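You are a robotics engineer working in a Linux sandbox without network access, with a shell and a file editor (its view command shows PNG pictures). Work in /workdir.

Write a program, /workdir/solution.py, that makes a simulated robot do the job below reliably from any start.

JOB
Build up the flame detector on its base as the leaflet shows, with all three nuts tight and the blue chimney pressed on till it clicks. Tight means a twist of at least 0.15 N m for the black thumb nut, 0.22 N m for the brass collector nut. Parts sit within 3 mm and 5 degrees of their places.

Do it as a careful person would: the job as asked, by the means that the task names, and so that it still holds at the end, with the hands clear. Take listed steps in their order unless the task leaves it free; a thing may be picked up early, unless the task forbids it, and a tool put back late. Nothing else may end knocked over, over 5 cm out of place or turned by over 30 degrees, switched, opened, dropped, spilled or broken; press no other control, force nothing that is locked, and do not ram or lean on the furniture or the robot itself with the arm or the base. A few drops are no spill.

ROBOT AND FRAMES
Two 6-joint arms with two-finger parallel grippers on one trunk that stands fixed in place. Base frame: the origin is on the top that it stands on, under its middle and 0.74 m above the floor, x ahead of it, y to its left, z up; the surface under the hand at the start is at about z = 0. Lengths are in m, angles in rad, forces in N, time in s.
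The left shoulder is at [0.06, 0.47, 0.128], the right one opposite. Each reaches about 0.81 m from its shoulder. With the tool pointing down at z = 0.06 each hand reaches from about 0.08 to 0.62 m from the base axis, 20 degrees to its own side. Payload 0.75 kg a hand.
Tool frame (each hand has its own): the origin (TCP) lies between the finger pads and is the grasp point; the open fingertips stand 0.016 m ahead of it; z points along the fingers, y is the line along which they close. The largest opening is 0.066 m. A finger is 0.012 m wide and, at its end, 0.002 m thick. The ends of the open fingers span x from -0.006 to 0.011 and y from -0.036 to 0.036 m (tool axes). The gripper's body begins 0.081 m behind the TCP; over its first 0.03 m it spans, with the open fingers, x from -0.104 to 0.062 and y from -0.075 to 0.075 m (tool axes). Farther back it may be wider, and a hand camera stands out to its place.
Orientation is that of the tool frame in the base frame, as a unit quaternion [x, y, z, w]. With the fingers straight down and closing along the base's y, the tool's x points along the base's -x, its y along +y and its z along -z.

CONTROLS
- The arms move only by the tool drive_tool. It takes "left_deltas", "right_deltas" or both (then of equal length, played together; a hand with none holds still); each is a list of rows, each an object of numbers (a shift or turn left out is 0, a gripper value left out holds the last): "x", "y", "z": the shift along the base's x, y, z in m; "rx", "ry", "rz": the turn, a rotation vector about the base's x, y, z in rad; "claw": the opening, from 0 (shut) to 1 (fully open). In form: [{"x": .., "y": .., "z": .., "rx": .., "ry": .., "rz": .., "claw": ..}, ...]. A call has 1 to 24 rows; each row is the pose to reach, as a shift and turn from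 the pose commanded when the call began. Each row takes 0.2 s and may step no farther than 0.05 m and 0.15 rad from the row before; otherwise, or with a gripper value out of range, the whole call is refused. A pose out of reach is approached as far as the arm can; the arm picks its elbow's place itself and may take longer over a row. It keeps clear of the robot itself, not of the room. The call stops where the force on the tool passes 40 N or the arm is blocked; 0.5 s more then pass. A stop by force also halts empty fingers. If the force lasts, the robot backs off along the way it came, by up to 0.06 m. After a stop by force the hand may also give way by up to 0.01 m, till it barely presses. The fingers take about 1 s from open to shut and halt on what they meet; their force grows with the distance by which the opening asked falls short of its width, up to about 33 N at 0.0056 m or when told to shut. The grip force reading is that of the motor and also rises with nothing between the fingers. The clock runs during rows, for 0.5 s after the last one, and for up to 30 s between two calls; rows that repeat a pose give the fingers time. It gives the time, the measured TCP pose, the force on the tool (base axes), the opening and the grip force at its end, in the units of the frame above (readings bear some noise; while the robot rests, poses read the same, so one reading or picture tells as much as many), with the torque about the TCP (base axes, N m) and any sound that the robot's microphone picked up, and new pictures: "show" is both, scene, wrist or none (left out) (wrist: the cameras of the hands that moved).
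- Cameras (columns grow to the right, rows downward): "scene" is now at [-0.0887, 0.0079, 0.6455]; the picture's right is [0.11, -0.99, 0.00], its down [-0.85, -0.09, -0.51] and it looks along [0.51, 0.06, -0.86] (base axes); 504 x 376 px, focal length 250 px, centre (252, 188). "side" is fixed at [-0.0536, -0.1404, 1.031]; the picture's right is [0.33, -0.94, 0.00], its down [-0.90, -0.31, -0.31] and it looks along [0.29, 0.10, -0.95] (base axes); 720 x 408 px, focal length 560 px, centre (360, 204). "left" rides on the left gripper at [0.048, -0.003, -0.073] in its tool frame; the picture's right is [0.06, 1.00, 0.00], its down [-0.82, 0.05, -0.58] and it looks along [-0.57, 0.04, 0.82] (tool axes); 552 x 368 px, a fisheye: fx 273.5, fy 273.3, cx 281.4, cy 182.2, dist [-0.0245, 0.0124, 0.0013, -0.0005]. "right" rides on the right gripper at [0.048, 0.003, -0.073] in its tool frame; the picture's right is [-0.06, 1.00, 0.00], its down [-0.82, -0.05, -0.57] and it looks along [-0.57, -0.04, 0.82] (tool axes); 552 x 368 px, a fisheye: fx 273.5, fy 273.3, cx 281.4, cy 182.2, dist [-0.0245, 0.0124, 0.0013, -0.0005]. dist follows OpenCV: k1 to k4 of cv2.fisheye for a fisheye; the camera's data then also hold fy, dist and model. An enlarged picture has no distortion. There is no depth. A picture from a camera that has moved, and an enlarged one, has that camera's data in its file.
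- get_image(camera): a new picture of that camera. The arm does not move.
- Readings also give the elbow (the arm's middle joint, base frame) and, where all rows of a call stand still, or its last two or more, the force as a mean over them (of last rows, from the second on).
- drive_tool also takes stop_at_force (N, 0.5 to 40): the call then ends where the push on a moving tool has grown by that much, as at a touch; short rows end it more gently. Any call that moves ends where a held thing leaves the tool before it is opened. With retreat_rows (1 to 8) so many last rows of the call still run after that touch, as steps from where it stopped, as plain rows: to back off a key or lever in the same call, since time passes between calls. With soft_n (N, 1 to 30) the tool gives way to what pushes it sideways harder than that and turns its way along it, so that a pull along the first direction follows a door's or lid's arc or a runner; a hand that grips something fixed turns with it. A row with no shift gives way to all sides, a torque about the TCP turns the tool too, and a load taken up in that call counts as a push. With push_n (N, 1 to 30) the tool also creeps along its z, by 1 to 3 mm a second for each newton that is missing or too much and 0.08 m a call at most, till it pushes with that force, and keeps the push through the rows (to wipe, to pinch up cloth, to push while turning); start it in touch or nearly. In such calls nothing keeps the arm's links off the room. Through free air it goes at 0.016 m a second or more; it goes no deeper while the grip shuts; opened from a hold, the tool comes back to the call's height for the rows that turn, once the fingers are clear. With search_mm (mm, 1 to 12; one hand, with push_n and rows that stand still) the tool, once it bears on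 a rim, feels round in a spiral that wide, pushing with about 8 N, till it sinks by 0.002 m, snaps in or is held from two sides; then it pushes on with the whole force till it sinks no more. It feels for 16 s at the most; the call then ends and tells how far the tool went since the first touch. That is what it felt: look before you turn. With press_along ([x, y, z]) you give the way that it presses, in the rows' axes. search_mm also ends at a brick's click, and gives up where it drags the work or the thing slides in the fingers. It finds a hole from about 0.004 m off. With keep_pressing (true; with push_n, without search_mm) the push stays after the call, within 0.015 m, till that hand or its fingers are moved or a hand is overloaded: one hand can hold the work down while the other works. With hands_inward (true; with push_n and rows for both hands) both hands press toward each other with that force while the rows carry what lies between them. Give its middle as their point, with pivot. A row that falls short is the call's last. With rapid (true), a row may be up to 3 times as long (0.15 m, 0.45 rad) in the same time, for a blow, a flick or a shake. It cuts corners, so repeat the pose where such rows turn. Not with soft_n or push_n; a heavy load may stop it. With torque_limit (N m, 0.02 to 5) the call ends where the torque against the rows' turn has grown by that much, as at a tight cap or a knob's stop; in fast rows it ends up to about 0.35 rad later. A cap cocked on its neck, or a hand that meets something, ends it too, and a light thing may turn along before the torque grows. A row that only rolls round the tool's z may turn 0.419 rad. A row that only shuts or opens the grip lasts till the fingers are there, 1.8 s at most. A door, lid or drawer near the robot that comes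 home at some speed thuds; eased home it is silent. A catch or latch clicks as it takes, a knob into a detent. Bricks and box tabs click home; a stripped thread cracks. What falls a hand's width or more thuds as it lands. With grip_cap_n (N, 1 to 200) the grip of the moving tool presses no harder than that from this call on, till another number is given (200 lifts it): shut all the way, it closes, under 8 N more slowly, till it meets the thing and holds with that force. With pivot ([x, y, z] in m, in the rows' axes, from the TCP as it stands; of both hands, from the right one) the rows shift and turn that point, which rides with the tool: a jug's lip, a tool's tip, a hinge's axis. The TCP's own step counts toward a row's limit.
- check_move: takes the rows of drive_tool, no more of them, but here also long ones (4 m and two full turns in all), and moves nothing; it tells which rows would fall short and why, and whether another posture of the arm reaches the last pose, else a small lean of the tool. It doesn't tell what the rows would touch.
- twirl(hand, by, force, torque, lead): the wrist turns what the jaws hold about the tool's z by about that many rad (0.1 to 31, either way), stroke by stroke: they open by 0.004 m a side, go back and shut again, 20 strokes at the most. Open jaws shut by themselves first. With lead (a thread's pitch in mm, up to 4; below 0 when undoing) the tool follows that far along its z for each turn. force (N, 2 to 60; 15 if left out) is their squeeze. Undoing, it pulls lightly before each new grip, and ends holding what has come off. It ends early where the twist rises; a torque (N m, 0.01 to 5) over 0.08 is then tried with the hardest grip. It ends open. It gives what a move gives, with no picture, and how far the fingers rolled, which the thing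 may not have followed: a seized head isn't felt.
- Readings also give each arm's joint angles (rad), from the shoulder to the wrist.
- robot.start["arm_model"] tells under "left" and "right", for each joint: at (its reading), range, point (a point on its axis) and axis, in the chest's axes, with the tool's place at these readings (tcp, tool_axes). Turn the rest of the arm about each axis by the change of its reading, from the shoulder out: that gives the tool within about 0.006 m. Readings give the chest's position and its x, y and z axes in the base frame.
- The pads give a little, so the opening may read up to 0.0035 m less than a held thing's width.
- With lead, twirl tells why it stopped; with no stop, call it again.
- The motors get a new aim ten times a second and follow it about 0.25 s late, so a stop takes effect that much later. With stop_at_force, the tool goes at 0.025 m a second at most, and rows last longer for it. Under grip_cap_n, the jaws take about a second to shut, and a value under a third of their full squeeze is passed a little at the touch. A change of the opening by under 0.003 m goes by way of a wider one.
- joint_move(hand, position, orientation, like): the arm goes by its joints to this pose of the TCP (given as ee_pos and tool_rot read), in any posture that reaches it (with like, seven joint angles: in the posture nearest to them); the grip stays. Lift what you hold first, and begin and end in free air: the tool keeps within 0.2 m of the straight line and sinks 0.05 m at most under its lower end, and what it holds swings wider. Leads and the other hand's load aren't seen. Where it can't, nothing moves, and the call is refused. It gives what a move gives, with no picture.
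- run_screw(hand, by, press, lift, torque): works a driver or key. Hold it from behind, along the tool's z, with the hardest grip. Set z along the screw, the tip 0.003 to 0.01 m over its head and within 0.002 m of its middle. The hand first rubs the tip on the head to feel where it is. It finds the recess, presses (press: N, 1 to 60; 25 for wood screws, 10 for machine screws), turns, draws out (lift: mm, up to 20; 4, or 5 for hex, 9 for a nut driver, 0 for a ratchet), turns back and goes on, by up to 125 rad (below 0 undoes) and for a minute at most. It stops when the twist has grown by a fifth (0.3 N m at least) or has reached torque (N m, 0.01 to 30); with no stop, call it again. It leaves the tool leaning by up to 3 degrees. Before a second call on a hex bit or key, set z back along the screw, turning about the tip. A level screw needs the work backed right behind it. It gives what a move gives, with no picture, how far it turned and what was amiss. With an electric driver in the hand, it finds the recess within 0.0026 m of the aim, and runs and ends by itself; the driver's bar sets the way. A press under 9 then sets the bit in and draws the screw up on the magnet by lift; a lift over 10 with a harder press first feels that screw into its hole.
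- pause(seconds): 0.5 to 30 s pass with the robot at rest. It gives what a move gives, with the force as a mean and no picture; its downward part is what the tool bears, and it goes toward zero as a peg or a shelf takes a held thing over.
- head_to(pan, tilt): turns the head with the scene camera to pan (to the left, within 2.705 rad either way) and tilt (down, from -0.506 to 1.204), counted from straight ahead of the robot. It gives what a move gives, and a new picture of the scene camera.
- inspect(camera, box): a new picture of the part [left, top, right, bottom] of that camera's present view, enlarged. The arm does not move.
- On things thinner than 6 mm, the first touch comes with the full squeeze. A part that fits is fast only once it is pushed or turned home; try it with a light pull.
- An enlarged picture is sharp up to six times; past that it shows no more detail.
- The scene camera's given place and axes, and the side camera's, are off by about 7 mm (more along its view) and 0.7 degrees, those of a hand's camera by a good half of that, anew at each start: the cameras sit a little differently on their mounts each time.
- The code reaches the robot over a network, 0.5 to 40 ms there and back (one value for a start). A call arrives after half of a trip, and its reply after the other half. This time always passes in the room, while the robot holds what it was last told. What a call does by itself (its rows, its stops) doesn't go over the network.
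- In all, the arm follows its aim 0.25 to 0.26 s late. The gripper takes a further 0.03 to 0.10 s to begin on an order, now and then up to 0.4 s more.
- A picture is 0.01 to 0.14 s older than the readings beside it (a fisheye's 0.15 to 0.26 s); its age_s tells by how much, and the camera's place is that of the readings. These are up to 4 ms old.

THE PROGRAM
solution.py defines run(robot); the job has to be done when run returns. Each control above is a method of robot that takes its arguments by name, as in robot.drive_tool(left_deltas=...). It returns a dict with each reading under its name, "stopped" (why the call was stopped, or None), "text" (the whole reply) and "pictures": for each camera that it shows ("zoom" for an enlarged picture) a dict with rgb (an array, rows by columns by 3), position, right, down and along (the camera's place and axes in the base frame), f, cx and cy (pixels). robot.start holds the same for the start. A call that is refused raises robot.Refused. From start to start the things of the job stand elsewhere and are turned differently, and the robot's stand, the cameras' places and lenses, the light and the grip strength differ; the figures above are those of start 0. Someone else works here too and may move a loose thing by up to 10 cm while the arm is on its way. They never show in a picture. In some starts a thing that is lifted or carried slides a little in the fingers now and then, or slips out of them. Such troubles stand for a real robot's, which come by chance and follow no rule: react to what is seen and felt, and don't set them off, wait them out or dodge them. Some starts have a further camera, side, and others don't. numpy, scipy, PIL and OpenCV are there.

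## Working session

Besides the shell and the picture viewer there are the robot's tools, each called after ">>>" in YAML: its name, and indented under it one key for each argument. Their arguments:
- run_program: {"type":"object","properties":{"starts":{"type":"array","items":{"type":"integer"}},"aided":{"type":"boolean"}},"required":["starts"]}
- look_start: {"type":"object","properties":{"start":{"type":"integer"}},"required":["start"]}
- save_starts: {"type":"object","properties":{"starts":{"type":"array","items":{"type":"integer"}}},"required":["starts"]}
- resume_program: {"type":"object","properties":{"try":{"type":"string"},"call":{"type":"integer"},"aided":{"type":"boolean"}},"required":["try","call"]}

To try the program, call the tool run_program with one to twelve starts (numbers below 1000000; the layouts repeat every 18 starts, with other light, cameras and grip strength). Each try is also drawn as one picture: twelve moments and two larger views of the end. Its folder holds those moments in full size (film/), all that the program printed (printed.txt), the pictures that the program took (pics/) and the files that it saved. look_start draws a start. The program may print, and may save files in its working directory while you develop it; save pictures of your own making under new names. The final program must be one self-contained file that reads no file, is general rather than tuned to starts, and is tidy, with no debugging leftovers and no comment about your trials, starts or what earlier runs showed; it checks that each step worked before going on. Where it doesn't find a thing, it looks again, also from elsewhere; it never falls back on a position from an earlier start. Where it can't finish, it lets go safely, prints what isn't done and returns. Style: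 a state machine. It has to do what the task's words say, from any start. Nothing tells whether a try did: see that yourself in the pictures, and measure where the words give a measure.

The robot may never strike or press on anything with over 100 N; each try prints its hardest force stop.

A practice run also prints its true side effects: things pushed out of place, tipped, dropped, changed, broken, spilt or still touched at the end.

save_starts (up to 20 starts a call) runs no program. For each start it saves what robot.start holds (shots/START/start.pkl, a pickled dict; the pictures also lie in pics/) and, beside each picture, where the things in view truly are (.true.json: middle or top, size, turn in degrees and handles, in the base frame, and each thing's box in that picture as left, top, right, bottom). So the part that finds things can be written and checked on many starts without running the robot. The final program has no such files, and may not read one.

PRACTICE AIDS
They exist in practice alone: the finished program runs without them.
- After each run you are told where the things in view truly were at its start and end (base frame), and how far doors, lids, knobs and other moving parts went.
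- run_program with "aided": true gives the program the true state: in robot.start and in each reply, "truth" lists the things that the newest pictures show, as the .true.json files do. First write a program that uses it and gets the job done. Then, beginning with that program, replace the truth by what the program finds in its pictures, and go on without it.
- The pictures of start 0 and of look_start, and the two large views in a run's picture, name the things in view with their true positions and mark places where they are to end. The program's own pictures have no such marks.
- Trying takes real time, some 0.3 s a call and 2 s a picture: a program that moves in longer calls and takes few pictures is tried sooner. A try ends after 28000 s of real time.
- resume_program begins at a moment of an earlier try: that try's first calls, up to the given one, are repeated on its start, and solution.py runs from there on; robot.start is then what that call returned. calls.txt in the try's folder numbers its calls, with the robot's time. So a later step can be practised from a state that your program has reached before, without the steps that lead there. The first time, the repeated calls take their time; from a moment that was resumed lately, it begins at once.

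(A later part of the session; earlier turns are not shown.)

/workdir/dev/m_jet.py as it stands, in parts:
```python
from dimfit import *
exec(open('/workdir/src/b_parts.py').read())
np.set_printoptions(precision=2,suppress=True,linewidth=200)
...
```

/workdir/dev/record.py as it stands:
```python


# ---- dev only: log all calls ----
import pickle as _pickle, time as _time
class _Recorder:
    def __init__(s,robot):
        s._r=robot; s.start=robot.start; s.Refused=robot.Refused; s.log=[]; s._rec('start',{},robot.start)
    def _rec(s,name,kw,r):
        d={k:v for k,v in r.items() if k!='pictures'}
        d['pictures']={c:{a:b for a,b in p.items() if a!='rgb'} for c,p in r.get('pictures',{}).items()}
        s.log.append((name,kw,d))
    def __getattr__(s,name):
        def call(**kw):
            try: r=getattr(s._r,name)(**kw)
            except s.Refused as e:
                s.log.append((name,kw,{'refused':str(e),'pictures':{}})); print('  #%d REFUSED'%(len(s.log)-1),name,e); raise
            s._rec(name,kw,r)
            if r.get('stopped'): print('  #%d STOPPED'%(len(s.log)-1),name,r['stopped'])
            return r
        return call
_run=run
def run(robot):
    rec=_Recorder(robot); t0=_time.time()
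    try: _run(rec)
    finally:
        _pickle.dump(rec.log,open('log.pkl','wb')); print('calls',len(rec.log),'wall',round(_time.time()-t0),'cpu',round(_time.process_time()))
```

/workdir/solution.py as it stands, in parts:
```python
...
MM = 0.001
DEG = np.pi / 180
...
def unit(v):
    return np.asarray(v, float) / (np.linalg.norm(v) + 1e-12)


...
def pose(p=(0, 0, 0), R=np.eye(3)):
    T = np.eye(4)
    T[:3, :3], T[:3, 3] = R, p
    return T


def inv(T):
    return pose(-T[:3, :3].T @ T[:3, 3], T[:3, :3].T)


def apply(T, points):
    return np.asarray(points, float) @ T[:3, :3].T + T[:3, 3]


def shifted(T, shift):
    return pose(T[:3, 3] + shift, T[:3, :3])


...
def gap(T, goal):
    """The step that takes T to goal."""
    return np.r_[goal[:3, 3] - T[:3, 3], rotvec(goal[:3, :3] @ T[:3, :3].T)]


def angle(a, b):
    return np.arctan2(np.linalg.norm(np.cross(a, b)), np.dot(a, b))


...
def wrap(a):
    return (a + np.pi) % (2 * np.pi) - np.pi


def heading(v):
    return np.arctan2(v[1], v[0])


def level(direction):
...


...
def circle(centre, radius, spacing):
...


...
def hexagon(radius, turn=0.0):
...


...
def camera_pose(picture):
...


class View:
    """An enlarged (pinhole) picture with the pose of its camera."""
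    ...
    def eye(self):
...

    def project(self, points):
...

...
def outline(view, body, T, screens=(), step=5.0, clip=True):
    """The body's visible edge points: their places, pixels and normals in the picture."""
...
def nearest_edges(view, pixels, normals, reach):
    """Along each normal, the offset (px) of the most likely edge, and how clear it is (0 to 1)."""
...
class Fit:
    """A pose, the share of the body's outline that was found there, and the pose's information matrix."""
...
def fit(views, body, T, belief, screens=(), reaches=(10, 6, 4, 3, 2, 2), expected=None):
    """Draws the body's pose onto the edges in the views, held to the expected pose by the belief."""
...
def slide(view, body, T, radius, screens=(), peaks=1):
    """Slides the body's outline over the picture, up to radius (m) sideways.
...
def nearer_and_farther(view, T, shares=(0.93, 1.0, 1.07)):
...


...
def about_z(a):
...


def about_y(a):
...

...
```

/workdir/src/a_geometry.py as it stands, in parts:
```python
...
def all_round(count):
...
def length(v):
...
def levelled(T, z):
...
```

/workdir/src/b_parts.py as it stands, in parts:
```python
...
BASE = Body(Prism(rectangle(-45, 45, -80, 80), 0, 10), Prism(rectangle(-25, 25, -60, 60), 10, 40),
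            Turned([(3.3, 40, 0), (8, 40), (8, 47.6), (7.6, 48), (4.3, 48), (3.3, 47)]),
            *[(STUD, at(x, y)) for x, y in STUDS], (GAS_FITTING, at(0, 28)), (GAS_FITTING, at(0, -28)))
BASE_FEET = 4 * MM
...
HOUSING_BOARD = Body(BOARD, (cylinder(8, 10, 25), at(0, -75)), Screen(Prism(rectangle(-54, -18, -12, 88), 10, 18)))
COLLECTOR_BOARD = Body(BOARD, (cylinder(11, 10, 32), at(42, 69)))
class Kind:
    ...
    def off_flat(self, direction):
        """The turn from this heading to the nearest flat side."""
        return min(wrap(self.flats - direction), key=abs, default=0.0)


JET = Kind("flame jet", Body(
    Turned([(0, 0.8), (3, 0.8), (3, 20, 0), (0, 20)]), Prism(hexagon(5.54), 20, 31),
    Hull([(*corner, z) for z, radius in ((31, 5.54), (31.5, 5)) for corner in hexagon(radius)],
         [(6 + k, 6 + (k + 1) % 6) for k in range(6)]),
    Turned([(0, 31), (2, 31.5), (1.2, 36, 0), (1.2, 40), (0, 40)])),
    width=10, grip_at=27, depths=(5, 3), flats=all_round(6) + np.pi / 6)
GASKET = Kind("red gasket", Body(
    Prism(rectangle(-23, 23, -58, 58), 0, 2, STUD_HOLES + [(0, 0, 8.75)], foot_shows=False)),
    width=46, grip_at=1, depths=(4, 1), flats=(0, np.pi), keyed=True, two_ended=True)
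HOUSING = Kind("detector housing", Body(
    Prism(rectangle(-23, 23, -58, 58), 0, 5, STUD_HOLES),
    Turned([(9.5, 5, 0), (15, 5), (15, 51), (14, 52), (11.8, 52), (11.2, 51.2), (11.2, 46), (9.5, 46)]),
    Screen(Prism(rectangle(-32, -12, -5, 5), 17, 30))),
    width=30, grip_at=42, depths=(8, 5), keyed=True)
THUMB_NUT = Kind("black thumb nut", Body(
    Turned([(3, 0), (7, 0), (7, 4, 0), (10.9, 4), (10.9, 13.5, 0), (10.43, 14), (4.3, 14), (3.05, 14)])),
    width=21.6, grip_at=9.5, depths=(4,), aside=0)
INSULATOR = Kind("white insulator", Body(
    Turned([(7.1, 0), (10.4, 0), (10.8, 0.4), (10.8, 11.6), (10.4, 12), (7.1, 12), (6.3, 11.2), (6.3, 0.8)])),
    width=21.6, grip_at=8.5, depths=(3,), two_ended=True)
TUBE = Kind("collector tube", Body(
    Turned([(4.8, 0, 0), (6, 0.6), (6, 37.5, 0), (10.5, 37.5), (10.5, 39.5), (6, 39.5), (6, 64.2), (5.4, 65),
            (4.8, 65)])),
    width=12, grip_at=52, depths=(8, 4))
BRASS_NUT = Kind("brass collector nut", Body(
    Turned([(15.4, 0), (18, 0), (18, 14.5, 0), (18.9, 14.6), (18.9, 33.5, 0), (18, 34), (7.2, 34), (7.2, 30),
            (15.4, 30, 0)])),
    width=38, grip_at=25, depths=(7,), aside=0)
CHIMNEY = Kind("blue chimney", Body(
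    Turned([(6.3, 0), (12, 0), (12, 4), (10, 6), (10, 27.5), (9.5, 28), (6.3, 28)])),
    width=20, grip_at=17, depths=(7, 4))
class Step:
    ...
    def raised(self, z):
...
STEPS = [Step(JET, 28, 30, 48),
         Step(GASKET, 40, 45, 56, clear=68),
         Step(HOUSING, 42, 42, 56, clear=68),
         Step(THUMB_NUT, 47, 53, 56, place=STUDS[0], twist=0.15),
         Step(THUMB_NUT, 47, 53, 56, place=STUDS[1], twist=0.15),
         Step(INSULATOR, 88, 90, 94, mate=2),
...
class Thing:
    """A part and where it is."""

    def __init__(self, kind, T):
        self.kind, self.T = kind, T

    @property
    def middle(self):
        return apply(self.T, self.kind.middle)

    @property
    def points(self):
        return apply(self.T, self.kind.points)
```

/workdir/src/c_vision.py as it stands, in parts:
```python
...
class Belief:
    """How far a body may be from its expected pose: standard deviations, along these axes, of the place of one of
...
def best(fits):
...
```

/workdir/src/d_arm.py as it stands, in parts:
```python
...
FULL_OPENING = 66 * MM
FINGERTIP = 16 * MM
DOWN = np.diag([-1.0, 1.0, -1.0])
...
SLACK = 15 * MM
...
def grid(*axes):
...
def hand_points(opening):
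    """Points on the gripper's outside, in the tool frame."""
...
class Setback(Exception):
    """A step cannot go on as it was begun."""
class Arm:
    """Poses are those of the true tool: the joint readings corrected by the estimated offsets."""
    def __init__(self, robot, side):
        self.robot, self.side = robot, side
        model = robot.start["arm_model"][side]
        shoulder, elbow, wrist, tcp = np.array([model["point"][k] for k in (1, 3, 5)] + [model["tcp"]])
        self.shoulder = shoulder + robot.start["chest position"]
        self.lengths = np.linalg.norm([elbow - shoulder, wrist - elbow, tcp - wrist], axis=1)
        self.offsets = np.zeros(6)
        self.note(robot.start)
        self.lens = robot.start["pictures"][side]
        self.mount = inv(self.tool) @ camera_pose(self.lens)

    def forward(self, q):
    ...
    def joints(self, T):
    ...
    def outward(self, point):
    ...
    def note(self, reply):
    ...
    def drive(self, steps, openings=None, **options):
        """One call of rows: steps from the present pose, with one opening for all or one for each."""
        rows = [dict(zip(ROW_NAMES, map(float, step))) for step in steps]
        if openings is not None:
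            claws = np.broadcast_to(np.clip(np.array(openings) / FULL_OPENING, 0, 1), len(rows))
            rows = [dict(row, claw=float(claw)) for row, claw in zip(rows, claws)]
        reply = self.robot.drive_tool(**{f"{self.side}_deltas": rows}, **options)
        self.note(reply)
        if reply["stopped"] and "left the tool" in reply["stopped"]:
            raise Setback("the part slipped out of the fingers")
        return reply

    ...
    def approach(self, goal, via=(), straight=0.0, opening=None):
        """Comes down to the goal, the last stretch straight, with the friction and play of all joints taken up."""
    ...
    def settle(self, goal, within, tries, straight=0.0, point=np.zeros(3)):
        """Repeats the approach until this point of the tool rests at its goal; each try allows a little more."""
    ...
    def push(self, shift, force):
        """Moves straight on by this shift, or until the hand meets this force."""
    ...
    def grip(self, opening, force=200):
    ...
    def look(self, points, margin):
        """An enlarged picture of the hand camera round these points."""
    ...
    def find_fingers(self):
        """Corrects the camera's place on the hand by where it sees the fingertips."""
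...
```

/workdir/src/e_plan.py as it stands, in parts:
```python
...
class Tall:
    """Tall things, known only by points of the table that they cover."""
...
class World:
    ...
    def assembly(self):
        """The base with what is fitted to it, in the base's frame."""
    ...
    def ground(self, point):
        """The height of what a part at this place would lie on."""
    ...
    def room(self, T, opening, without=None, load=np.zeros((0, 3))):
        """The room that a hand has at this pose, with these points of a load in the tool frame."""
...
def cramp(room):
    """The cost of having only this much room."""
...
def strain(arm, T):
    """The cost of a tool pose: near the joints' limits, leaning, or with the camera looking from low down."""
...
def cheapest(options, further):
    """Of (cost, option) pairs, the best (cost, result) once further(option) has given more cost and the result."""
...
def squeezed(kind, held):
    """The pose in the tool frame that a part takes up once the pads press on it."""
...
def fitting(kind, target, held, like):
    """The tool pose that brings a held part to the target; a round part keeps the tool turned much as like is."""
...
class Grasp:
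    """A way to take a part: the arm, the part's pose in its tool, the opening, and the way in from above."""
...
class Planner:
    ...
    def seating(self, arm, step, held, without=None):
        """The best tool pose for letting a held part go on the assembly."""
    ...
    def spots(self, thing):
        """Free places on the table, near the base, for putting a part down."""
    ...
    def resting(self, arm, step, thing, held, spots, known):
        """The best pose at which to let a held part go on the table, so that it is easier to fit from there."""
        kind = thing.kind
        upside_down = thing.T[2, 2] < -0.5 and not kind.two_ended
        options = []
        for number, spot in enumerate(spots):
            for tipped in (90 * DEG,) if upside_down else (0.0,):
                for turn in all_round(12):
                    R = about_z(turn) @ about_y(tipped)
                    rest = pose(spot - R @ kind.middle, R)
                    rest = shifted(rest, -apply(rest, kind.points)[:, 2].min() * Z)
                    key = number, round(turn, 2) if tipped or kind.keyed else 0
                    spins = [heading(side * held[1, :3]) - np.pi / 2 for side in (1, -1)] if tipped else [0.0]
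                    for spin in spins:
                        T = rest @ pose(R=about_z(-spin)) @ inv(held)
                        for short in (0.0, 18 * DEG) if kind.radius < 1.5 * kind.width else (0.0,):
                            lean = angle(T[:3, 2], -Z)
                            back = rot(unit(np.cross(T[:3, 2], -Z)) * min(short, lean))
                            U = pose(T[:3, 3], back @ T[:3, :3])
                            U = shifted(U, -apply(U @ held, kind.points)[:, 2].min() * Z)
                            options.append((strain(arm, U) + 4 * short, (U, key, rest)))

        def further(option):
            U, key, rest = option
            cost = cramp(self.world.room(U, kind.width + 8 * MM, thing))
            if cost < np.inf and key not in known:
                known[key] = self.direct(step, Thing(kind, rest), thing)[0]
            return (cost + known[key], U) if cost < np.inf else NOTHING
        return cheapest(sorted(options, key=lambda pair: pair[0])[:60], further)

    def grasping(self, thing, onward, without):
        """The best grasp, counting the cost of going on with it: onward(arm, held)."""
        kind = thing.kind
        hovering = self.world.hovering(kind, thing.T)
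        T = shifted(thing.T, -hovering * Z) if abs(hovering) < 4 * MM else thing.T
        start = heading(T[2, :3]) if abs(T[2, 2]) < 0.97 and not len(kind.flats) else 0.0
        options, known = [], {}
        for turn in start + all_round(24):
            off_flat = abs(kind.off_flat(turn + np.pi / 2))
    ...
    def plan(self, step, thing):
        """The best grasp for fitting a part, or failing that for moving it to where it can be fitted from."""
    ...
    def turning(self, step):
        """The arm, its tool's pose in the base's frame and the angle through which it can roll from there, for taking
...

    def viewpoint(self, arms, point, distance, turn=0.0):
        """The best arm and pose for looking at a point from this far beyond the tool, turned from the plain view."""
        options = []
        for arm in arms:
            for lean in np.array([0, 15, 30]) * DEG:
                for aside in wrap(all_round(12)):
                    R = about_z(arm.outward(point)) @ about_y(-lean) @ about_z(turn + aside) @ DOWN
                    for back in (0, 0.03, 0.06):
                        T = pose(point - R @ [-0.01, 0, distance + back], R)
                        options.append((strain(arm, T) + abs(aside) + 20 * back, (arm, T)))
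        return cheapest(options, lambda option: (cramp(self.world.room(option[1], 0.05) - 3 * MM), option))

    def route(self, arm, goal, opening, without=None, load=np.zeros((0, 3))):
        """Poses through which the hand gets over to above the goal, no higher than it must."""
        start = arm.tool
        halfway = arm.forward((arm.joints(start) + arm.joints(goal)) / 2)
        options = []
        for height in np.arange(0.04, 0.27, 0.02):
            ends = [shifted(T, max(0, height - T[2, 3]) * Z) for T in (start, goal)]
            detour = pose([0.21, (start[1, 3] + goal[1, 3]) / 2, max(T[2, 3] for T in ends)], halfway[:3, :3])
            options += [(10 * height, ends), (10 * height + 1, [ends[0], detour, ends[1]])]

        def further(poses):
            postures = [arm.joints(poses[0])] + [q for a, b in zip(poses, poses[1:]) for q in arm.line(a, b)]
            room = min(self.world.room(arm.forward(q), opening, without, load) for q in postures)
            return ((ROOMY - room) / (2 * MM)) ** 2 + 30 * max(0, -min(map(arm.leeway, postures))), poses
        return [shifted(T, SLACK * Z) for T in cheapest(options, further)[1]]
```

```bash
cd /workdir && python3 - <<'E'
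s=open('src/e_plan.py').read()
s=s.replace('''    def viewpoint(self, arms, point, distance, turn=0.0):''','''    def viewpoint(self, arms, point, distance, turn=0.0, least_lean=0.0):''')
s=s.replace("for lean in np.array([0, 15, 30]) * DEG:","for lean in least_lean + np.array([0, 15, 30]) * DEG:")
s=s.replace('''        options = []
        for height in np.arange(0.04, 0.27, 0.02):
''','''        hanging = max((np.vstack([hand_points(0), load]) @ -T[2, :3]).max() for T in (start, goal))
        options = []
        for height in hanging + np.arange(0.06, 0.23, 0.02):
''')
open('src/e_plan.py','w').write(s)
s=open('src/d_arm.py').read()
s=s.replace("        self.offsets = np.zeros(6)\n","        self.offsets, self.clicked = np.zeros(6), False\n")
s=s.replace('''        self.note(reply)
        if reply["stopped"] and''','''        self.note(reply)
        self.clicked |= "click" in reply["text"]
        if reply["stopped"] and''')
open('src/d_arm.py','w').write(s)
s=open('src/b_parts.py').read()
s=s.replace('''    """A part and where it is."""

    def __init__(self, kind, T):
        self.kind, self.T = kind, T
''','''    """A part and where it is; one that is caught on the assembly need not lie on anything."""

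    def __init__(self, kind, T, caught=False):
        self.kind, self.T, self.caught = kind, T, caught
''')
s=s.replace('''        return min(wrap(self.flats - direction), key=abs, default=0.0)
''','''        return min(wrap(self.flats - direction), key=abs, default=0.0)

    def spins(self, T):
        """The pose turned about the part's axis in the ways that look different, for a part with a hexagon."""
        return [T @ pose(R=about_z(a)) for a in np.array([0, -10, 10, -20, 20, 30]) * DEG][:6 if self is JET else 1]

    def posed(self, middle, tilt, direction, spin=0.0):
        """The pose with its middle here and its axis tilted towards the direction."""
        R = about_z(direction) @ about_y(tilt) @ about_z(spin)
        return pose(middle - R @ self.middle, R)

    def ways_to_lie(self, middle, count):
        """Poses in which the part may have come to rest: on an end, on its side, or leaning on an edge."""
        if self.keyed:
            return [self.posed(middle, tilt, direction) for direction in all_round(3 * count)
                    for tilt in ((0,) if self.two_ended else (0, 105 * DEG, -105 * DEG))]
        ends = [self.posed(middle, tilt, 0) for tilt in ((0,) if self.two_ended else (0, np.pi))]
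        tilts = (40, 90) if self.two_ended else (25, 80, 100)
        return [U for T in ends for U in self.spins(T)] + [
            self.posed(middle, tilt * DEG, direction, np.pi / 2) for tilt in tilts for direction in all_round(count)]
''')
open('src/b_parts.py','w').write(s)
E
cat > src/g_job.py <<'E'


# ---------------------------------------------------------------------------
# The job as a state machine: each state is a method that gives the next one
# ---------------------------------------------------------------------------

SETBACKS_A_STEP = 12
BASE_CORNERS = grid([-0.04, 0.04], [-0.07, 0.07], [0.03])
SEEN = 0.3
GUIDING_FORCE = 8
CLICK_FORCE = 30
PAD_FRICTION = 0.55


class Job:
    def __init__(self, robot):
        self.arms = [Arm(robot, side) for side in ("left", "right")]
        self.arm, self.other = self.arms
        self.world = World(self.arms)
        self.planner = Planner(self.world, self.arms)
        self.scene = Scene(robot, self.world)
        self.link = np.eye(4)       # from the watching arm's frame to the working arm's
        self.base = None            # the base as the working arm last saw it
        self.thing = None           # the part in work
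        self.held = None            # its pose in the tool, while it is held
        self.fast = False           # whether it has been tightened or has clicked
        self.calibrated, self.setbacks = False, 0

    @property
    def step(self):
        return STEPS[len(self.world.fitted)]

    def run(self):
        state = self.survey
        while state is not None:
            try:
                state = state()
            except (Setback, self.arm.robot.Refused) as trouble:
                print(f"Step {len(self.world.fitted) + 1}: {trouble}.")
                self.setbacks += 1
                if state in (self.give_up, self.finish):
                    return
                state = self.recover if self.setbacks <= SETBACKS_A_STEP else self.give_up

    # ----- States

    def survey(self):
        self.park()
        self.scene.survey()
        if self.world.base is None:
            raise Setback("the base is not to be seen")
        return self.choose if self.calibrated else self.calibrate

    def calibrate(self):
        """Each hand camera sees the base from several sides, which gives the offsets of the joints."""
        sightings, from_scene = [], self.world.base
        for arm in self.arms:
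            self.employ(arm, from_scene[:3, 3], watched=False)
            found_fingers = False
            for turn, lean, distance in ((0, 0.4, 0.11), (0.9, 0.1, 0.08), (0, 0, 0.08), (-0.9, 0.1, 0.08)):
                self.go_and_look([arm], apply(self.world.base, 0.04 * Z), distance, turn, lean, 45 * MM)
                found_fingers = found_fingers or arm.find_fingers()
                view, T = arm.look(apply(self.world.base, BASE_CORNERS), 0.012), self.world.base
                guesses = [U @ pose(R=about_z(a)) for U in nearer_and_farther(view, T) for a in (-0.06, 0, 0.06)]
                found = locate(view, BASE, guesses, 0.035, Belief(0.02, 0.1), [arm.hand()], keep=4)
                if found.support > 0.45:
                    sightings.append((arm, arm.q, inv(found.T) @ arm.tool))
                    self.solve_offsets(sightings, from_scene)
            if sum(seen[0] is arm for seen in sightings) < 2:
                raise Setback(f"the {arm.side} hand's camera does not find the base")
        self.scene.correct(self.world.base @ inv(from_scene))
        self.calibrated = True
        return self.choose

    def choose(self):
        """Chooses a part for the step and has a hand camera find just how it lies."""
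        plans = [(*self.planner.plan(self.step, thing), thing)
                 for thing in self.world.loose if thing.kind is self.step.kind]
        if not plans:
            self.scene.look_elsewhere()
            raise Setback(f"no {self.step.kind.name} is to be seen")
        _, grasp, self.thing = min(plans, key=lambda plan: plan[0])
        distance = 0.04 + min(self.thing.kind.radius, 0.035)
        for turn in (0.0, 1.2):
            self.go_and_look([grasp.arm] if grasp else self.arms, self.thing.middle, distance, turn)
            if self.examine(rough=True):
                return self.pick
        self.scene.doubt(self.thing)
        raise Setback(f"the {self.thing.kind.name} is not where it was seen")

    def pick(self):
        thing, kind = self.thing, self.thing.kind
        for _ in range(3):
            grasp, planned = self.planner.plan(self.step, thing)[1], thing.T
            if grasp is None:
                raise Setback(f"no hand can get at the {kind.name}")
            arm = grasp.arm
            self.employ(arm, thing.middle, watched=False)
            self.go(arm, grasp.tool(thing.T, grasp.rise + 4 * MM), grasp.opening)
            if not self.examine(rough=False):
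                raise Setback(f"the {kind.name} is no longer where it was")
            if length(gap(planned, thing.T)[:3]) < 6 * MM and length(gap(planned, thing.T)[3:]) < 12 * DEG:
                break
        arm.settle(grasp.tool(thing.T, grasp.rise), 0.9 * MM, 3)
        goal = grasp.tool(thing.T)
        flat_on_table = apply(goal, FINGERTIP * Z)[2] - self.world.ground(apply(goal, [0, grasp.opening / 2, 0])) < 2 * MM
        for _ in range(2):
            to_go = gap(arm.tool, goal)[:3] @ -grasp.up
            if to_go > 2 * MM:
                arm.push(-grasp.up * (to_go + (4 * MM if flat_on_table else 0)), 7)
        if gap(arm.tool, goal)[:3] @ -grasp.up > 4 * MM:
            raise Setback(f"the fingers met something on their way to the {kind.name}")
        held = squeezed(kind, inv(arm.tool) @ thing.T)
        arm.grip(0)
        if not self.holding():
            raise Setback(f"the fingers missed the {kind.name}")
        self.held = held
        self.world.loose.remove(thing)
        arm.rise(max(0.025, self.step.clear + BASE_FEET + 5 * MM - thing.T[2, 3] if thing.caught else 0))
        return self.carry

    def carry(self):
        """Sees how the part sits in the fingers, and whether it can be fitted as it is held."""
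        arm, kind = self.arm, self.thing.kind
        T = arm.tool @ self.held
        view = arm.look(apply(T, kind.points), 7 * MM)
        found = self.find_held(view, T)
        if found.support > SEEN:
            self.held = inv(arm.tool) @ found.T
        return self.insert if self.planner.seating(arm, self.step, self.held)[1] is not None else self.set_down

    def insert(self):
        arm, step, kind = self.arm, self.step, self.step.kind
        like = self.planner.seating(arm, step, self.held)[1]
        self.employ(arm, like[:3, 3], watched=True)
        self.base = self.world.base
        self.go(arm, fitting(kind, self.target(step.clear + 9 * MM), self.held, like))
        self.observe_held()
        arm.clicked = False
        for _ in range(4):
            for again in (step.clear > step.entry, False):
                goal = fitting(kind, self.target(step.entry + 3 * MM), self.held, like)
                arm.settle(goal, 0.45 * MM, 9, step.clear - step.entry, self.held[:3, 3])
                if again:
                    self.observe_held()
            for _ in range(3):
                before = self.seated(arm.tool @ self.held)[2, 3]
                stopped = arm.push(-self.base[:3, 2] * (before - step.let_go + 2 * MM), GUIDING_FORCE)["stopped"]
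                after = self.seated(arm.tool @ self.held)[2, 3]
                if not stopped or after < step.let_go + 1.5 * MM or before - after < 1.5 * MM:
                    break
            self.observe_held()
            T = self.seated(arm.tool @ self.held)
            if T[2, 3] < step.entry - min(2.5 * MM, 0.4 * (step.entry - step.let_go)) and self.aside(T) < 2 * MM:
                self.fast = step.clicks and arm.clicked
                self.let_go(arm.tool @ self.held)
                return self.check
            arm.rise(step.clear + 4 * MM - T[2, 3])
            self.observe_held()
        return self.set_down

    def set_down(self):
        """Puts the held part on a free place of the table, to take it up afresh."""
        arm, thing = self.arm, self.thing
        goal = self.planner.resting(arm, self.step, thing, self.held, self.planner.spots(thing), {})[1]
        if goal is None:
            goal = self.planner.parting(arm, thing, self.held)
        self.employ(arm, goal[:3, 3], watched=False)
        self.go(arm, shifted(goal, 10 * MM * Z))
        arm.push(-Z * (arm.tool[2, 3] - goal[2, 3] + 6 * MM), 4)
        thing.T, thing.caught = arm.tool @ self.held, False
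        self.let_go(thing.T)
        self.world.loose.append(thing)
        self.setbacks += 1
        return self.choose if self.setbacks <= SETBACKS_A_STEP else self.give_up

    def check(self):
        """Sees how the part sits on the assembly."""
        step, kind = self.step, self.step.kind
        self.employ(self.arm, self.world.base[:3, 3], watched=True)
        found = self.observe_placed()
        if found.support < SEEN:
            self.go_and_look([self.arm], apply(self.world.base @ step.seat, kind.middle), 0.07, 0.8, watched=True)
            found = self.observe_placed()
        if found.support < SEEN:
            self.setbacks += 1
            return self.survey
        T = self.seated(found.T)
        high, tilt = T[2, 3] - step.seat[2, 3], angle(T[:3, 2], Z)
        if self.aside(T) < 2.5 * MM and high < 1.5 * MM and tilt < 3.5 * DEG \
                and (self.fast or not (step.twist or step.clicks)):
            self.world.fitted.append(Thing(kind, levelled(T, step.seat[2, 3])))
            print(f"Step {len(self.world.fitted)} is done: the {kind.name} is in its place.")
            self.fast, self.setbacks = False, 0
            return self.choose if len(self.world.fitted) < len(STEPS) else self.finish
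        self.thing, self.fast = Thing(kind, found.T, caught=True), False
        self.setbacks += 1
        if self.setbacks > SETBACKS_A_STEP:
            return self.give_up
        if (step.twist or step.clicks) and self.aside(T) < 2.5 * MM and tilt < 10 * DEG and T[2, 3] < step.entry:
            return self.screw if step.twist else self.press
        self.world.loose.append(self.thing)
        return self.pick

    def screw(self):
        """Turns a nut down stroke by stroke with a grip that slips once the nut bears, then tightens it."""
        step, kind = self.step, self.step.kind
        goal, span = self.straddle()
        arm, axis = self.arm, self.arm.forward(self.arm.q)[:3, 2]
        arm.drive([np.r_[SLACK / 2.5 * Z, 0, 0, 0]])
        bearing = False
        for stroke in range(int(14 * 2 * np.pi / span)):
            if bearing:
                rolled = self.tighten(axis, span)
                bearing = rolled < span
            else:
                rolled = span
                self.roll(axis, span, 0, -Z * MM * (stroke < 2), 1.25 * step.twist / (PAD_FRICTION * kind.width))
                bearing = arm.torque @ -axis > 0.6 * step.twist
            if not self.holding():
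                raise Setback(f"the {kind.name} has come off its thread")
            if self.fast:
                break
            drift = np.clip(0.4 * (goal - arm.tool)[:3, 3], -1.5 * MM, 1.5 * MM)
            self.roll(axis, -rolled, kind.width + 7 * MM, drift)
        self.let_go(self.thing.T)
        return self.check

    def press(self):
        self.straddle()
        arm = self.arm
        arm.grip(0)
        arm.clicked = False
        for _ in range(5):
            if arm.clicked or arm.force[2] > CLICK_FORCE:
                break
            arm.push(-6 * MM * Z, CLICK_FORCE)
        self.fast = arm.clicked
        arm.rise(-SLACK + 0.3 * MM * max(0.0, arm.force[2]))
        self.let_go(self.thing.T)
        return self.check

    def recover(self):
        arm = self.arm
        if self.held is not None and self.holding():
            arm.rise(0.02)
            return self.carry
        self.held, self.fast = None, False
        arm.grip(arm.opening + 8 * MM)
        arm.rise(0.035)
        near_seat = self.calibrated and length((self.world.base @ self.step.seat - arm.tool)[:2, 3]) < 0.04
        return self.check if near_seat else self.survey

    def finish(self):
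        self.park()
        print("The flame detector is built up.")

    def give_up(self):
        print("Not done:", ", ".join(step.kind.name for step in STEPS[len(self.world.fitted):]))
        arm = self.arm
        if self.held is not None and self.holding():
            goal = self.planner.parting(arm, self.thing, self.held)
            self.go(arm, shifted(goal, 10 * MM * Z))
            arm.push(-0.025 * Z, 4)
        self.held = None
        arm.grip(arm.opening + 8 * MM)
        arm.rise(0.05)
        self.park()

    # ----- Moving

    def go(self, arm, goal, opening=None):
        load = apply(self.held, self.thing.kind.points) if arm is self.arm and self.held is not None else np.zeros((0, 3))
        if length(gap(arm.tool, goal)[:3]) < 0.015 and length(gap(arm.tool, goal)[3:]) < 0.2:
            arm.approach(goal, opening=opening)
        else:
            arm.approach(goal, self.planner.route(arm, goal, opening or arm.opening, load), opening=opening)

    def go_and_look(self, arms, point, distance, turn, lean=0.0, opening=FULL_OPENING, watched=False):
        found = self.planner.viewpoint(arms, point, distance, turn, lean)[1]
        if found is None:
            raise Setback("no hand can get a view of that place")
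        self.employ(found[0], point, watched)
        self.go(*found, opening)

    def withdraw(self, arm, goal):
        if length(gap(arm.tool, goal)[:3]) > 0.025:
            self.go(arm, goal, FULL_OPENING)

    def parking(self, arm):
        return pose([0.25, np.sign(arm.shoulder[1]) * 0.45, 0.22], DOWN)

    def park(self):
        for arm in self.arms:
            self.withdraw(arm, self.parking(arm))

    def employ(self, arm, point, watched):
        """Makes this the working arm. The other watches the assembly from its own side, or keeps out of the way."""
        if arm is not self.arm:
            self.arm, self.other, self.link = arm, self.arm, inv(self.link)
        towards = self.other.outward(self.world.base[:3, 3])
        post = pose([*(self.world.base[:3, 3] - 0.28 * level(towards))[:2], 0.16],
                    about_z(towards) @ about_y(-0.4) @ DOWN)
        if watched:
            self.withdraw(self.other, post)
        elif length((self.other.tool[:3, 3] - point)[:2]) < 0.27 or length((self.other.tool - self.world.base)[:2, 3]) < 0.25:
            self.withdraw(self.other, post if length((post[:3, 3] - point)[:2]) > 0.27 else self.parking(self.other))

    def holding(self):
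        return self.arm.squeeze > 4 and abs(self.arm.opening + MM - self.thing.kind.width) < 3.5 * MM

    def let_go(self, T):
        """Opens the fingers and lifts them clear of the part at this pose."""
        arm, kind = self.arm, self.thing.kind
        self.held = None
        arm.grip(kind.width + 8 * MM)
        grasp = Grasp(arm, Thing(kind, T), inv(arm.tool) @ T, arm.opening)
        arm.rise(grasp.rise + 12 * MM, grasp.up)
        arm.approach(shifted(arm.tool, -2 * MM * Z), opening=FULL_OPENING)

    def straddle(self):
        """Brings open fingers down round the part that has been set on the assembly, from straight above."""
        step, kind = self.step, self.step.kind
        _, (arm, T, span) = self.planner.turning(step)
        rise = self.thing.points[:, 2].max() - apply(self.world.base @ T, FINGERTIP * Z)[2] + 4 * MM
        self.employ(arm, self.world.base[:3, 3], watched=True)
        self.go(arm, shifted(self.world.base @ T, (rise + 4 * MM) * Z), kind.width + 9 * MM)
        found = self.observe_placed()
        if found.support < SEEN:
            raise Setback(f"the {kind.name} is no longer on the assembly")
        self.thing.T = found.T
        goal = self.base @ shifted(T, (apply(self.seated(found.T), kind.waist) - step.seat[:3, 3]) * [1, 1, 0])
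        arm.settle(shifted(goal, rise * Z), 0.6 * MM, 6)
        arm.push(-Z * (arm.tool - goal)[2, 3], 7)
        if (arm.tool - goal)[2, 3] > 5 * MM:
            raise Setback(f"the fingers do not get down round the {kind.name}")
        return goal, span

    def roll(self, axis, turn, opening, shift, force=200):
        """Sets the fingers, then rolls the hand about its axis."""
        count = int(abs(turn) / 0.4) + 1
        steps = [np.zeros(6)] + [np.r_[np.zeros(3), axis * turn * k / count] for k in range(1, count + 1)]
        if self.arm.drive(steps + [np.r_[shift, axis * turn]], opening, grip_cap_n=force)["stopped"]:
            raise Setback("the hand was stopped while it turned")

    def tighten(self, axis, span):
        """Turns on by small steps with the hardest grip until the twist is well over what is asked.
        Gives the angle rolled."""
        arm, rolled, aim = self.arm, 0.0, 1.4 * self.step.twist + 0.04
        arm.grip(0)
        while rolled < span:
            twist = arm.torque @ -axis
            if twist > aim:
                self.fast = True
                break
            turn = min(np.clip((aim - twist) / 2.5, 0.02, 0.1), span - rolled + 1e-6)
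            arm.drive([np.r_[0, 0, 0, axis * turn]] * 2)
            rolled += turn
        return rolled

    # ----- Seeing

    def solve_offsets(self, sightings, from_scene):
        def base_at(values):
            return pose(from_scene[:3, 3] + [*values[12:14], 0], about_z(values[14]) @ from_scene[:3, :3])

        def errors(values):
            offsets = dict(zip(self.arms, values[:12].reshape(2, 6)))
            misses = [gap(arm.forward(q + offsets[arm]), base_at(values) @ tool) / np.repeat([2 * MM, 0.6 * DEG], 3)
                      for arm, q, tool in sightings]
            return np.concatenate([*misses, values / np.repeat([3 * DEG, 6 * MM, DEG], [12, 2, 1])])
        values = least_squares(errors, np.zeros(15), loss="soft_l1", f_scale=2).x
        self.arms[0].offsets, self.arms[1].offsets = values[:12].reshape(2, 6)
        self.world.base = base_at(values)

    def examine(self, rough):
        """The working hand's camera finds the loose part in work near where it is thought to be."""
        arm, thing, kind = self.arm, self.thing, self.thing.kind
        reach = 14 * MM if rough else 6 * MM
        view = arm.look(thing.middle + grid(*[[-0.5, 0.5]] * 3) * kind.radius if rough and not kind.keyed else thing.points,
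                        reach)
        screens = [arm.hand(), (self.world.assembly(), self.world.base)]
        guesses = kind.spins(thing.T) + (kind.ways_to_lie(thing.middle, 12) if rough else [])
        belief = Belief([6 * MM, 6 * MM, 4 * MM], 10 * DEG, point=kind.middle) if rough else \
            Belief(2 * MM, [2 * DEG, 2 * DEG, 4 * DEG], point=kind.middle)

        def rested(T):
            return self.world.rested(kind, T, view.eye) if rough and not thing.caught else T
        found = locate(view, kind.body, guesses, reach, belief, screens, 1 if rough else 2, 10 if rough else 4, rested)
        if found.support < SEEN:
            return False
        thing.T = found.T @ kind.end_over_end if kind.two_ended and found.T[2, 2] < 0 else found.T
        return True

    def find_held(self, view, T):
        """The held part in the working hand's view; it may have slid or swung between the pads."""
        arm, kind = self.arm, self.thing.kind
        belief = self.held_belief()
        found = locate(view, kind.body, [T], 4 * MM, belief, [arm.hand()])
        if found.support < 0.45:
            waist = pose(apply(T, kind.waist), arm.tool[:3, :3])
            swung = [waist @ pose(R=about_y(a)) @ inv(waist) @ T for a in np.arange(-30, 31, 10) * DEG]
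            guesses = [U for T in swung for U in nearer_and_farther(view, T, (0.96, 1, 1.04))]
            farther = locate(view, kind.body, guesses, 8 * MM, belief, [arm.hand()], 1, 8)
            found = farther if farther.support > found.support + 0.08 else found
        return found

    def held_belief(self):
        return Belief(np.array([2, 0.6, 2]) * MM, np.array([1.5, 3, 2]) * DEG, self.arm.tool[:3, :3], self.thing.kind.waist)

    def take_views(self, focus):
        """Both hands' pictures of the assembly and of the focus points, as (wide, close), in the working arm's frame."""
        whole = np.vstack([apply(self.world.base, BASE_CORNERS), focus])
        views = []
        for arm, link, margin in ((self.arm, np.eye(4), 5 * MM), (self.other, self.link, 9 * MM)):
            wide = arm.look(apply(inv(link), whole), 8 * MM)
            close = wide if self.step.kind.keyed else arm.look(apply(inv(link), focus), margin)
            wide.T = close.T = link @ wide.T
            views.append((wide, close))
        return views

    def find_assembly(self, wide, close, screens):
        body = self.world.assembly()
        found = locate(wide, body, [self.world.base], 8 * MM, Belief(4 * MM, 1.5 * DEG), screens, 1)
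        if found.support < 0.4:
            guesses = [self.world.base @ pose(R=about_z(a)) for a in np.arange(-12, 13, 4) * DEG]
            found = best([found, locate(wide, body, guesses, 0.025, Belief(5 * MM, 3 * DEG), screens, 1)])
        if close is not wide:
            belief = Belief(np.array([0.4, 0.4, 0.2]) * MM, 0.05 * DEG, point=self.step.seat[:3, 3])
            found.T = fit([close], body, found.T, belief, screens, (6, 4, 3, 2)).T
        return found

    def join(self, views, own, watched):
        """Moves the watching camera so that both cameras see a body at one place. Gives the usable close views."""
        if watched.support < SEEN:
            return [views[0][1]]
        change = own.T @ inv(watched.T)
        self.link = change @ self.link
        wide, close = views[1]
        wide.T = close.T = change @ wide.T
        return [views[0][1], close]

    def note_base(self, found):
        if found.support < SEEN:
            raise Setback("the hand's camera does not find the assembly")
        self.base, self.world.base = found.T, levelled(found.T, BASE_FEET)

    def triangulate(self, views, found, belief, screens):
        """Refits a part, found in the first view, in all views at once."""
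        body, ray = self.step.kind.body, unit(found.T[:3, 3] - views[0].eye)
        fits = [fit(views, body, shifted(found.T, ray * along), belief, screens, (6, 4, 3, 2, 2), found.T)
                for along in np.array([0, -1.5, 1.5, -3, 3]) * MM]
        return best(fits)

    def observe_held(self):
        """Both cameras see the held part over the assembly."""
        arm, step, kind = self.arm, self.step, self.step.kind
        if not self.holding():
            raise Setback("the part slipped out of the fingers")
        T = arm.tool @ self.held
        views = self.take_views(np.vstack([apply(T, kind.points), self.target(step.entry - 4 * MM)[:3, 3]]))
        hand = arm.hand()
        if kind.keyed:
            found = self.find_held(views[0][1], T)
            close = self.join(views, found, locate(views[1][1], kind.body, [found.T], 8 * MM, Belief(3 * MM, DEG), [hand]))
            screens = [hand, (kind.body, found.T)]
            base = self.find_assembly(close[-1], close[-1], screens)
            base.T = fit(close, self.world.assembly(), base.T, Belief(MM, 0.3 * DEG), screens, (4, 3, 2)).T
            self.note_base(base)
        else:
            own, watched = [self.find_assembly(*pair, [hand, (kind.body, T)]) for pair in views]
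            self.note_base(own)
            close = self.join(views, own, watched)
            screens = [hand, (self.world.assembly(), self.base)]
            found = self.find_held(close[0], T)
            found = self.triangulate(close, found if found.support > SEEN else Fit(T), self.held_belief(), screens)
        if found.support > 0.2:
            self.held = inv(arm.tool) @ found.T

    def observe_placed(self):
        """Both cameras look for the step's part at its seat or above it."""
        step, kind = self.step, self.step.kind
        seat, top = [self.world.base @ step.raised(z) for z in (step.seat[2, 3], min(step.entry, step.let_go + 6 * MM))]
        views = self.take_views(np.vstack([apply(seat, kind.points), apply(top, kind.points)]))
        hand = self.arm.hand()
        own, watched = [self.find_assembly(*pair, [hand, (kind.body, seat), (kind.body, top)]) for pair in views]
        self.note_base(own)
        close = self.join(views, own, watched)
        screens = [hand, (self.world.assembly(), self.base)]
        belief = Belief(np.array([1.5, 1.5, 2]) * MM, np.array([3, 3, 5]) * DEG, point=kind.middle)
        heights = np.arange(step.seat[2, 3], step.entry + 2 * MM, 3 * MM)
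        guesses = [T for z in heights for T in kind.spins(self.target(z))]
        scored = sorted(guesses, key=lambda T: -sum(
            score for view in close for score, _ in slide(view, kind.body, T, 1.5 * MM, screens)))
        return best(fit(close, kind.body, T, belief, screens, (12, 8, 6, 4, 3, 2, 2)) for T in scored[:4])

    def target(self, z):
        """The pose of the step's part at this height over its mate."""
        step = self.step
        aside = self.world.fitted[step.mate].T[:3, 3] * [1, 1, 0] if step.mate is not None else 0
        return self.base @ shifted(step.raised(z), aside)

    def seated(self, T):
        return inv(self.base) @ T

    def aside(self, T):
        """How far the farthest end of a part, posed on the base, is from the line down to its seat."""
        ends = apply(T, [(0, -0.048, 0), (0, 0.048, 0)]) - [(0, -0.048, 0), (0, 0.048, 0)] if self.step.kind.keyed else T[None, :3, 3]
        return np.linalg.norm((ends - self.step.seat[:3, 3])[:, :2], axis=1).max()


def run(robot):
    Job(robot).run()
E
python3 - <<'E'
s=open('/workdir/src/e_plan.py').read()
s=s.replace("    def route(self, arm, goal, opening, without=None, load=np.zeros((0, 3))):","    def route(self, arm, goal, opening, load):")
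s=s.replace("self.world.room(arm.forward(q), opening, without, load)","self.world.room(arm.forward(q), opening, None, load)")
s=s.replace('''    def grasping(self, thing''','''    def parting(self, arm, thing, held):
        """A pose for laying a held part on the table just as it hangs."""
        options = []
        for spot in self.spots(thing):
            for turn in all_round(12):
                T = pose(spot, about_z(turn) @ arm.tool[:3, :3])
                T = shifted(T, -apply(T, np.vstack([apply(held, thing.kind.points), hand_points(0)]))[:, 2].min() * Z)
                options.append((min(50, strain(arm, T)), T))
        return cheapest(options, lambda T: (min(20, cramp(self.world.room(T, arm.opening + 8 * MM))), T))[1]

    def grasping(self, thing''')
open('/workdir/src/e_plan.py','w').write(s)
E
cat > dev/aided.py <<'E'


# ---- dev only: survey from the truth ----
_KINDS={k.name:k for k in (JET,GASKET,HOUSING,THUMB_NUT,INSULATOR,TUBE,BRASS_NUT,CHIMNEY)}
class Scene:
    def __init__(s,robot,world): s.robot,s.world=robot,world
    def correct(s,T): pass
    def look_elsewhere(s): pass
    def doubt(s,thing): pass
    def tiles(s):
        p=s.robot.get_image(camera='scene')['pictures']['scene']; v=View(p,camera_pose(p))
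        px=v.project(grid([-0.01,0.47],[-0.48,0.48],[0,0.06])); lo,hi=np.clip(px.min(0),0,v.size),np.clip(px.max(0),0,v.size)
        n=np.ceil((hi-lo-20)/(np.array([126,94])-20)).astype(int)
        for y in np.linspace(lo[1],hi[1]-94,n[1]):
            for x in np.linspace(lo[0],hi[0]-126,n[0]): s.robot.inspect(camera='scene',box=[int(x),int(y),int(x)+126,int(y)+94])
    def survey(s):
        truth=s.robot.get_image(camera='scene')['truth']; w=s.world; s.tiles()
        w.loose=[];w.boards=[];tall=[]
        for t in truth:
            if t['name']=='detector base' and w.base is None: w.base=pose([*t['centre'][:2],0.004],about_z((t['yaw']+90)*DEG))
        for t in truth:
            c=np.array(t['centre']); R=about_z((t.get('yaw',0)+90)*DEG)
            if t['name'] in _KINDS:
                k=_KINDS[t['name']]
                if w.base is not None and any(f.kind is k and length(apply(w.base,f.middle)-c)<0.006 for f in w.fitted): continue
                w.loose.append(Thing(k,pose(c-R@k.middle,R)))
            elif 'board' in t['name']: w.boards.append((HOUSING_BOARD if 'housing' in t['name'] else COLLECTOR_BOARD,pose([*c[:2],0],R)))
            elif t['name'] in('detector leaflet','white laundry tub'):
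                a,b=t['size'][1]/2,t['size'][0]/2
                tall.append((grid(np.arange(-a,a,0.01),np.arange(-b,b,0.01),[0])@R.T+c)[:,:2])
        w.tall=Tall(np.vstack(tall))
E
cat > dev/hooks.py <<'E'


# ---- dev only: trace ----
np.set_printoptions(precision=1,suppress=True,linewidth=250)
_trace=open('trace.txt','w'); _job=[None]
def _n(): return len(_job[0].arm.robot.log)-1
def _say(*a): print(_n(),*a,file=_trace,flush=True)
def _draw(view,items,name,screens=()):
    im=view.rgb[:,:,::-1].copy()
    for body,T in items:
        _,px,n=outline(view,body,T,screens,step=5)
        if len(px)==0: continue
        off,cl=nearest_edges(view,px,n,2)
        for p,o,c in zip(px,off,cl): cv2.circle(im,(int(p[0]*16),int(p[1]*16)),12,(0,255,0) if c>0.4 and abs(o)<1 else (0,0,255),-1,cv2.LINE_AA,4)
    return im
def _save(name,ims): cv2.imwrite('%04d_%s.jpg'%(_n(),name),np.hstack([cv2.resize(i,(440,440),interpolation=cv2.INTER_AREA) for i in ims]),[1,85])
def _true(j,name,near):
    for n,kw,r in j.arm.robot.log[::-1]:
        T=[t for t in r.get('truth') or [] if t['name']==name]
        if T:
            t=min(T,key=lambda t:length(np.array(t['centre'])-near)); return np.array(t['centre']),t['yaw'],t['tilt']
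        if 'truth' not in r and n=='drive_tool': return None
def _tr(j,near=None):
    t=_true(j,j.step.kind.name,j.arm.tool[:3,3] if near is None else near); b=_true(j,'detector base',0)
    if t is None or b is None: return ''
    return 'TRUE %s yaw %d tilt %d base %s %d'%((t[0]-b[0]*[1,1,0])/MM-[0,0,4]-j.step.kind.middle[2]/MM*Z,t[1],t[2],b[0][:2]/MM,b[1])
def _wrap(cls,name,after,before=None):
    f=getattr(cls,name)
    def g(self,*a,**k):
        pre=before(self,*a,**k) if before else None
        r=f(self,*a,**k); after(self,r,pre,*a,**k); return r
    g.__name__=name; setattr(cls,name,g)
def _pp(T): return 'p %s tilt %.1f'%(T[:3,3]/MM,angle(T[:3,2],Z)/DEG)
def _t(j): return [r['t'] for n,k,r in j.arm.robot.log if 't' in r][-1]
_wrap(Job,'__init__',lambda j,r,p,robot:_job.__setitem__(0,j))
for _s in('survey','calibrate','choose','pick','carry','insert','set_down','check','screw','press','recover','finish','give_up'):
    _wrap(Job,_s,lambda *a:None,lambda j,_s=_s:_say('==',_s.upper(),len(j.world.fitted),j.arm.side,'t',_t(j)))
_wrap(Job,'solve_offsets',lambda j,r,p,s,b:len(s) in(4,8) and _say('offsets',j.arms[0].offsets/DEG,j.arms[1].offsets/DEG,'base',j.world.base[:2,3]/MM,round(heading(j.world.base[:3,0])/DEG,1)))
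_last={}
_locate=locate
def locate(view,body,guesses,radius,belief,screens=(),*a,**k):
    f=_locate(view,body,guesses,radius,belief,screens,*a,**k); _last['loc']=(view,body,f,screens); return f
def _examined(j,r,T,rough):
    v,b,f,sc=_last['loc']; _save('exam',[_draw(v,[(b,f.T)],'',sc)]); m=apply(f.T,j.thing.kind.middle); t=_true(j,j.thing.kind.name,m)
    _say('exam',j.thing.kind.name,'%.2f'%f.support,'mid',m/MM,'tilt %.0f'%(angle(f.T[:3,2],Z)/DEG),'moved',(m-apply(T,j.thing.kind.middle))/MM,*(('err',(m-t[0])/MM,'tilt',t[2]) if t else ()))
_wrap(Job,'examine',_examined,lambda j,rough:j.thing.T)
def _planned(p,r,t0,step,thing):
    g=r[1]
    _say('plan %.1f'%r[0],*((g.arm.side,'lean %.0f'%(angle(g.held[:3,2],-Z)/DEG),'tool',g.tool(thing.T)[:3,2].round(2).tolist(),'open %.0f'%(g.opening/MM)) if g else ()),'cpu %.1f'%(_time.process_time()-t0))
_wrap(Planner,'plan',_planned,lambda *a:_time.process_time())
def _held(j): return 'held %s axis %s'%(apply(j.held,j.thing.kind.waist)/MM,j.held[:2,2]/DEG)
def _carried(j,r,h):
    v,b,f,sc=_last['loc']; _save('held',[_draw(v,[(b,j.arm.tool@j.held)],'',sc)]); _say('in hand %.2f'%f.support,_held(j),'change',gap(h,j.held)[:3]/MM,gap(h,j.held)[3:]/DEG,'w %.1f'%(j.arm.opening/MM))
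_wrap(Job,'carry',_carried,lambda j:j.held)
_wrap(Job,'take_views',lambda j,r,p,f:_last.update(views=r,sup=[]))
_wrap(Job,'find_assembly',lambda j,r,p,*a:_last['sup'].append(round(float(r.support),2)))
_wrap(Job,'triangulate',lambda j,r,p,v,f,*a:_last['sup'].append((round(float(f.support),2),round(float(r.support),2))))
def _shot(j,name,T):
    (w0,c0),(w1,c1)=_last['views']; A=(j.world.assembly(),j.base); P=(j.step.kind.body,T); h=j.arm.hand(); ims=[]
    for v in([w0,w1] if c0 is w0 else [w0,c0,w1,c1]):
        im=_draw(v,[A],'',[h,P]); keep=v.rgb; v.rgb=im[:,:,::-1]; ims.append(_draw(v,[P],'',[h,A])); v.rgb=keep
    _save(name,ims)
def _observed(j,r,h):
    T=j.arm.tool@j.held; _shot(j,'obs',T); _say('obs',_last['sup'],_pp(j.seated(T)),'change',gap(h,j.held)[:3]/MM,gap(h,j.held)[3:]/DEG,_tr(j))
_wrap(Job,'observe_held',_observed,lambda j:j.held)
def _placed(j,r,p):
    _shot(j,'placed',r.T); _say('placed',_last['sup'],'%.2f'%r.support,_pp(j.seated(r.T)),_tr(j,j.target(j.step.seat[2,3])[:3,3]))
_wrap(Job,'observe_placed',_placed)
def _settled(a,r,n,goal,within,tries,straight=0,point=np.zeros(3)):
    _say('  settle calls',_n()-n,'miss',(apply(goal,point)-apply(a.tool,point))/MM,gap(a.tool,goal)[3:]/DEG)
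_wrap(Arm,'settle',_settled,lambda *a,**k:_n())
def _extra(r): return [l[:90] for l in r['text'].split('\n') if l.strip() and not l.startswith(('left_','right_','chest','head','t:','left joints','right joints','stops so'))]
_wrap(Arm,'push',lambda a,r,T,shift,force:_say('  push',shift/MM,'went',gap(T,a.tool)[:3]/MM,'F',a.force,'w %.1f'%(a.opening/MM),_extra(r),_tr(_job[0])),lambda a,*x:a.tool)
def _rolled(j,r,p,axis,turn,opening,*a):
    if turn>0: _say('  roll M %.2f'%(j.arm.torque@-axis),'w %.1f'%(j.arm.opening/MM),'tcp',j.seated(j.arm.tool)[:3,3]/MM,'F',j.arm.force,_extra(j.arm.robot.log[-1][2]),_tr(j))
_wrap(Job,'roll',_rolled)
def _tightened(j,r,n,axis,span):
    L=j.arm.robot.log[n+1:]; s=j.arm.side
    _say('  tighten rolled %.2f'%r,j.fast,'M',[round(float(np.array(x[2][s+'_ft_torque'])@-axis),2) for x in L],sum([_extra(x[2]) for x in L],[]),'grip',j.arm.squeeze,_tr(j))
_wrap(Job,'tighten',_tightened,lambda *a:_n())
_print=print
def print(*a,**k):
    if 'file' not in k and _job[0] is not None: _print(_n(),'##',*a,file=_trace,flush=True)
    if 'file' in k or 'is done' not in str(a[0]): _print(*a,**k)
E
cat > dev/build.sh <<'E'
#!/bin/bash
# build.sh [extras...] : src + extras + trace hooks + recorder
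cd /workdir; cat src/[a-g]_*.py "$@" dev/hooks.py dev/record.py > solution.py; python3 -m py_compile solution.py && wc -l solution.py
E
sed -i "s/            if r.get('stopped'): print('  #%d STOPPED'%(len(s.log)-1),name,r\['stopped'\])/            if r.get('stopped') and 'stop_at_force' not in kw: _say('STOPPED',name,r['stopped'])/" dev/record.py
dev/build.sh dev/aided.py; python3 -m pyflakes solution.py 2>/dev/null | head
```

```text
1777 solution.py
```

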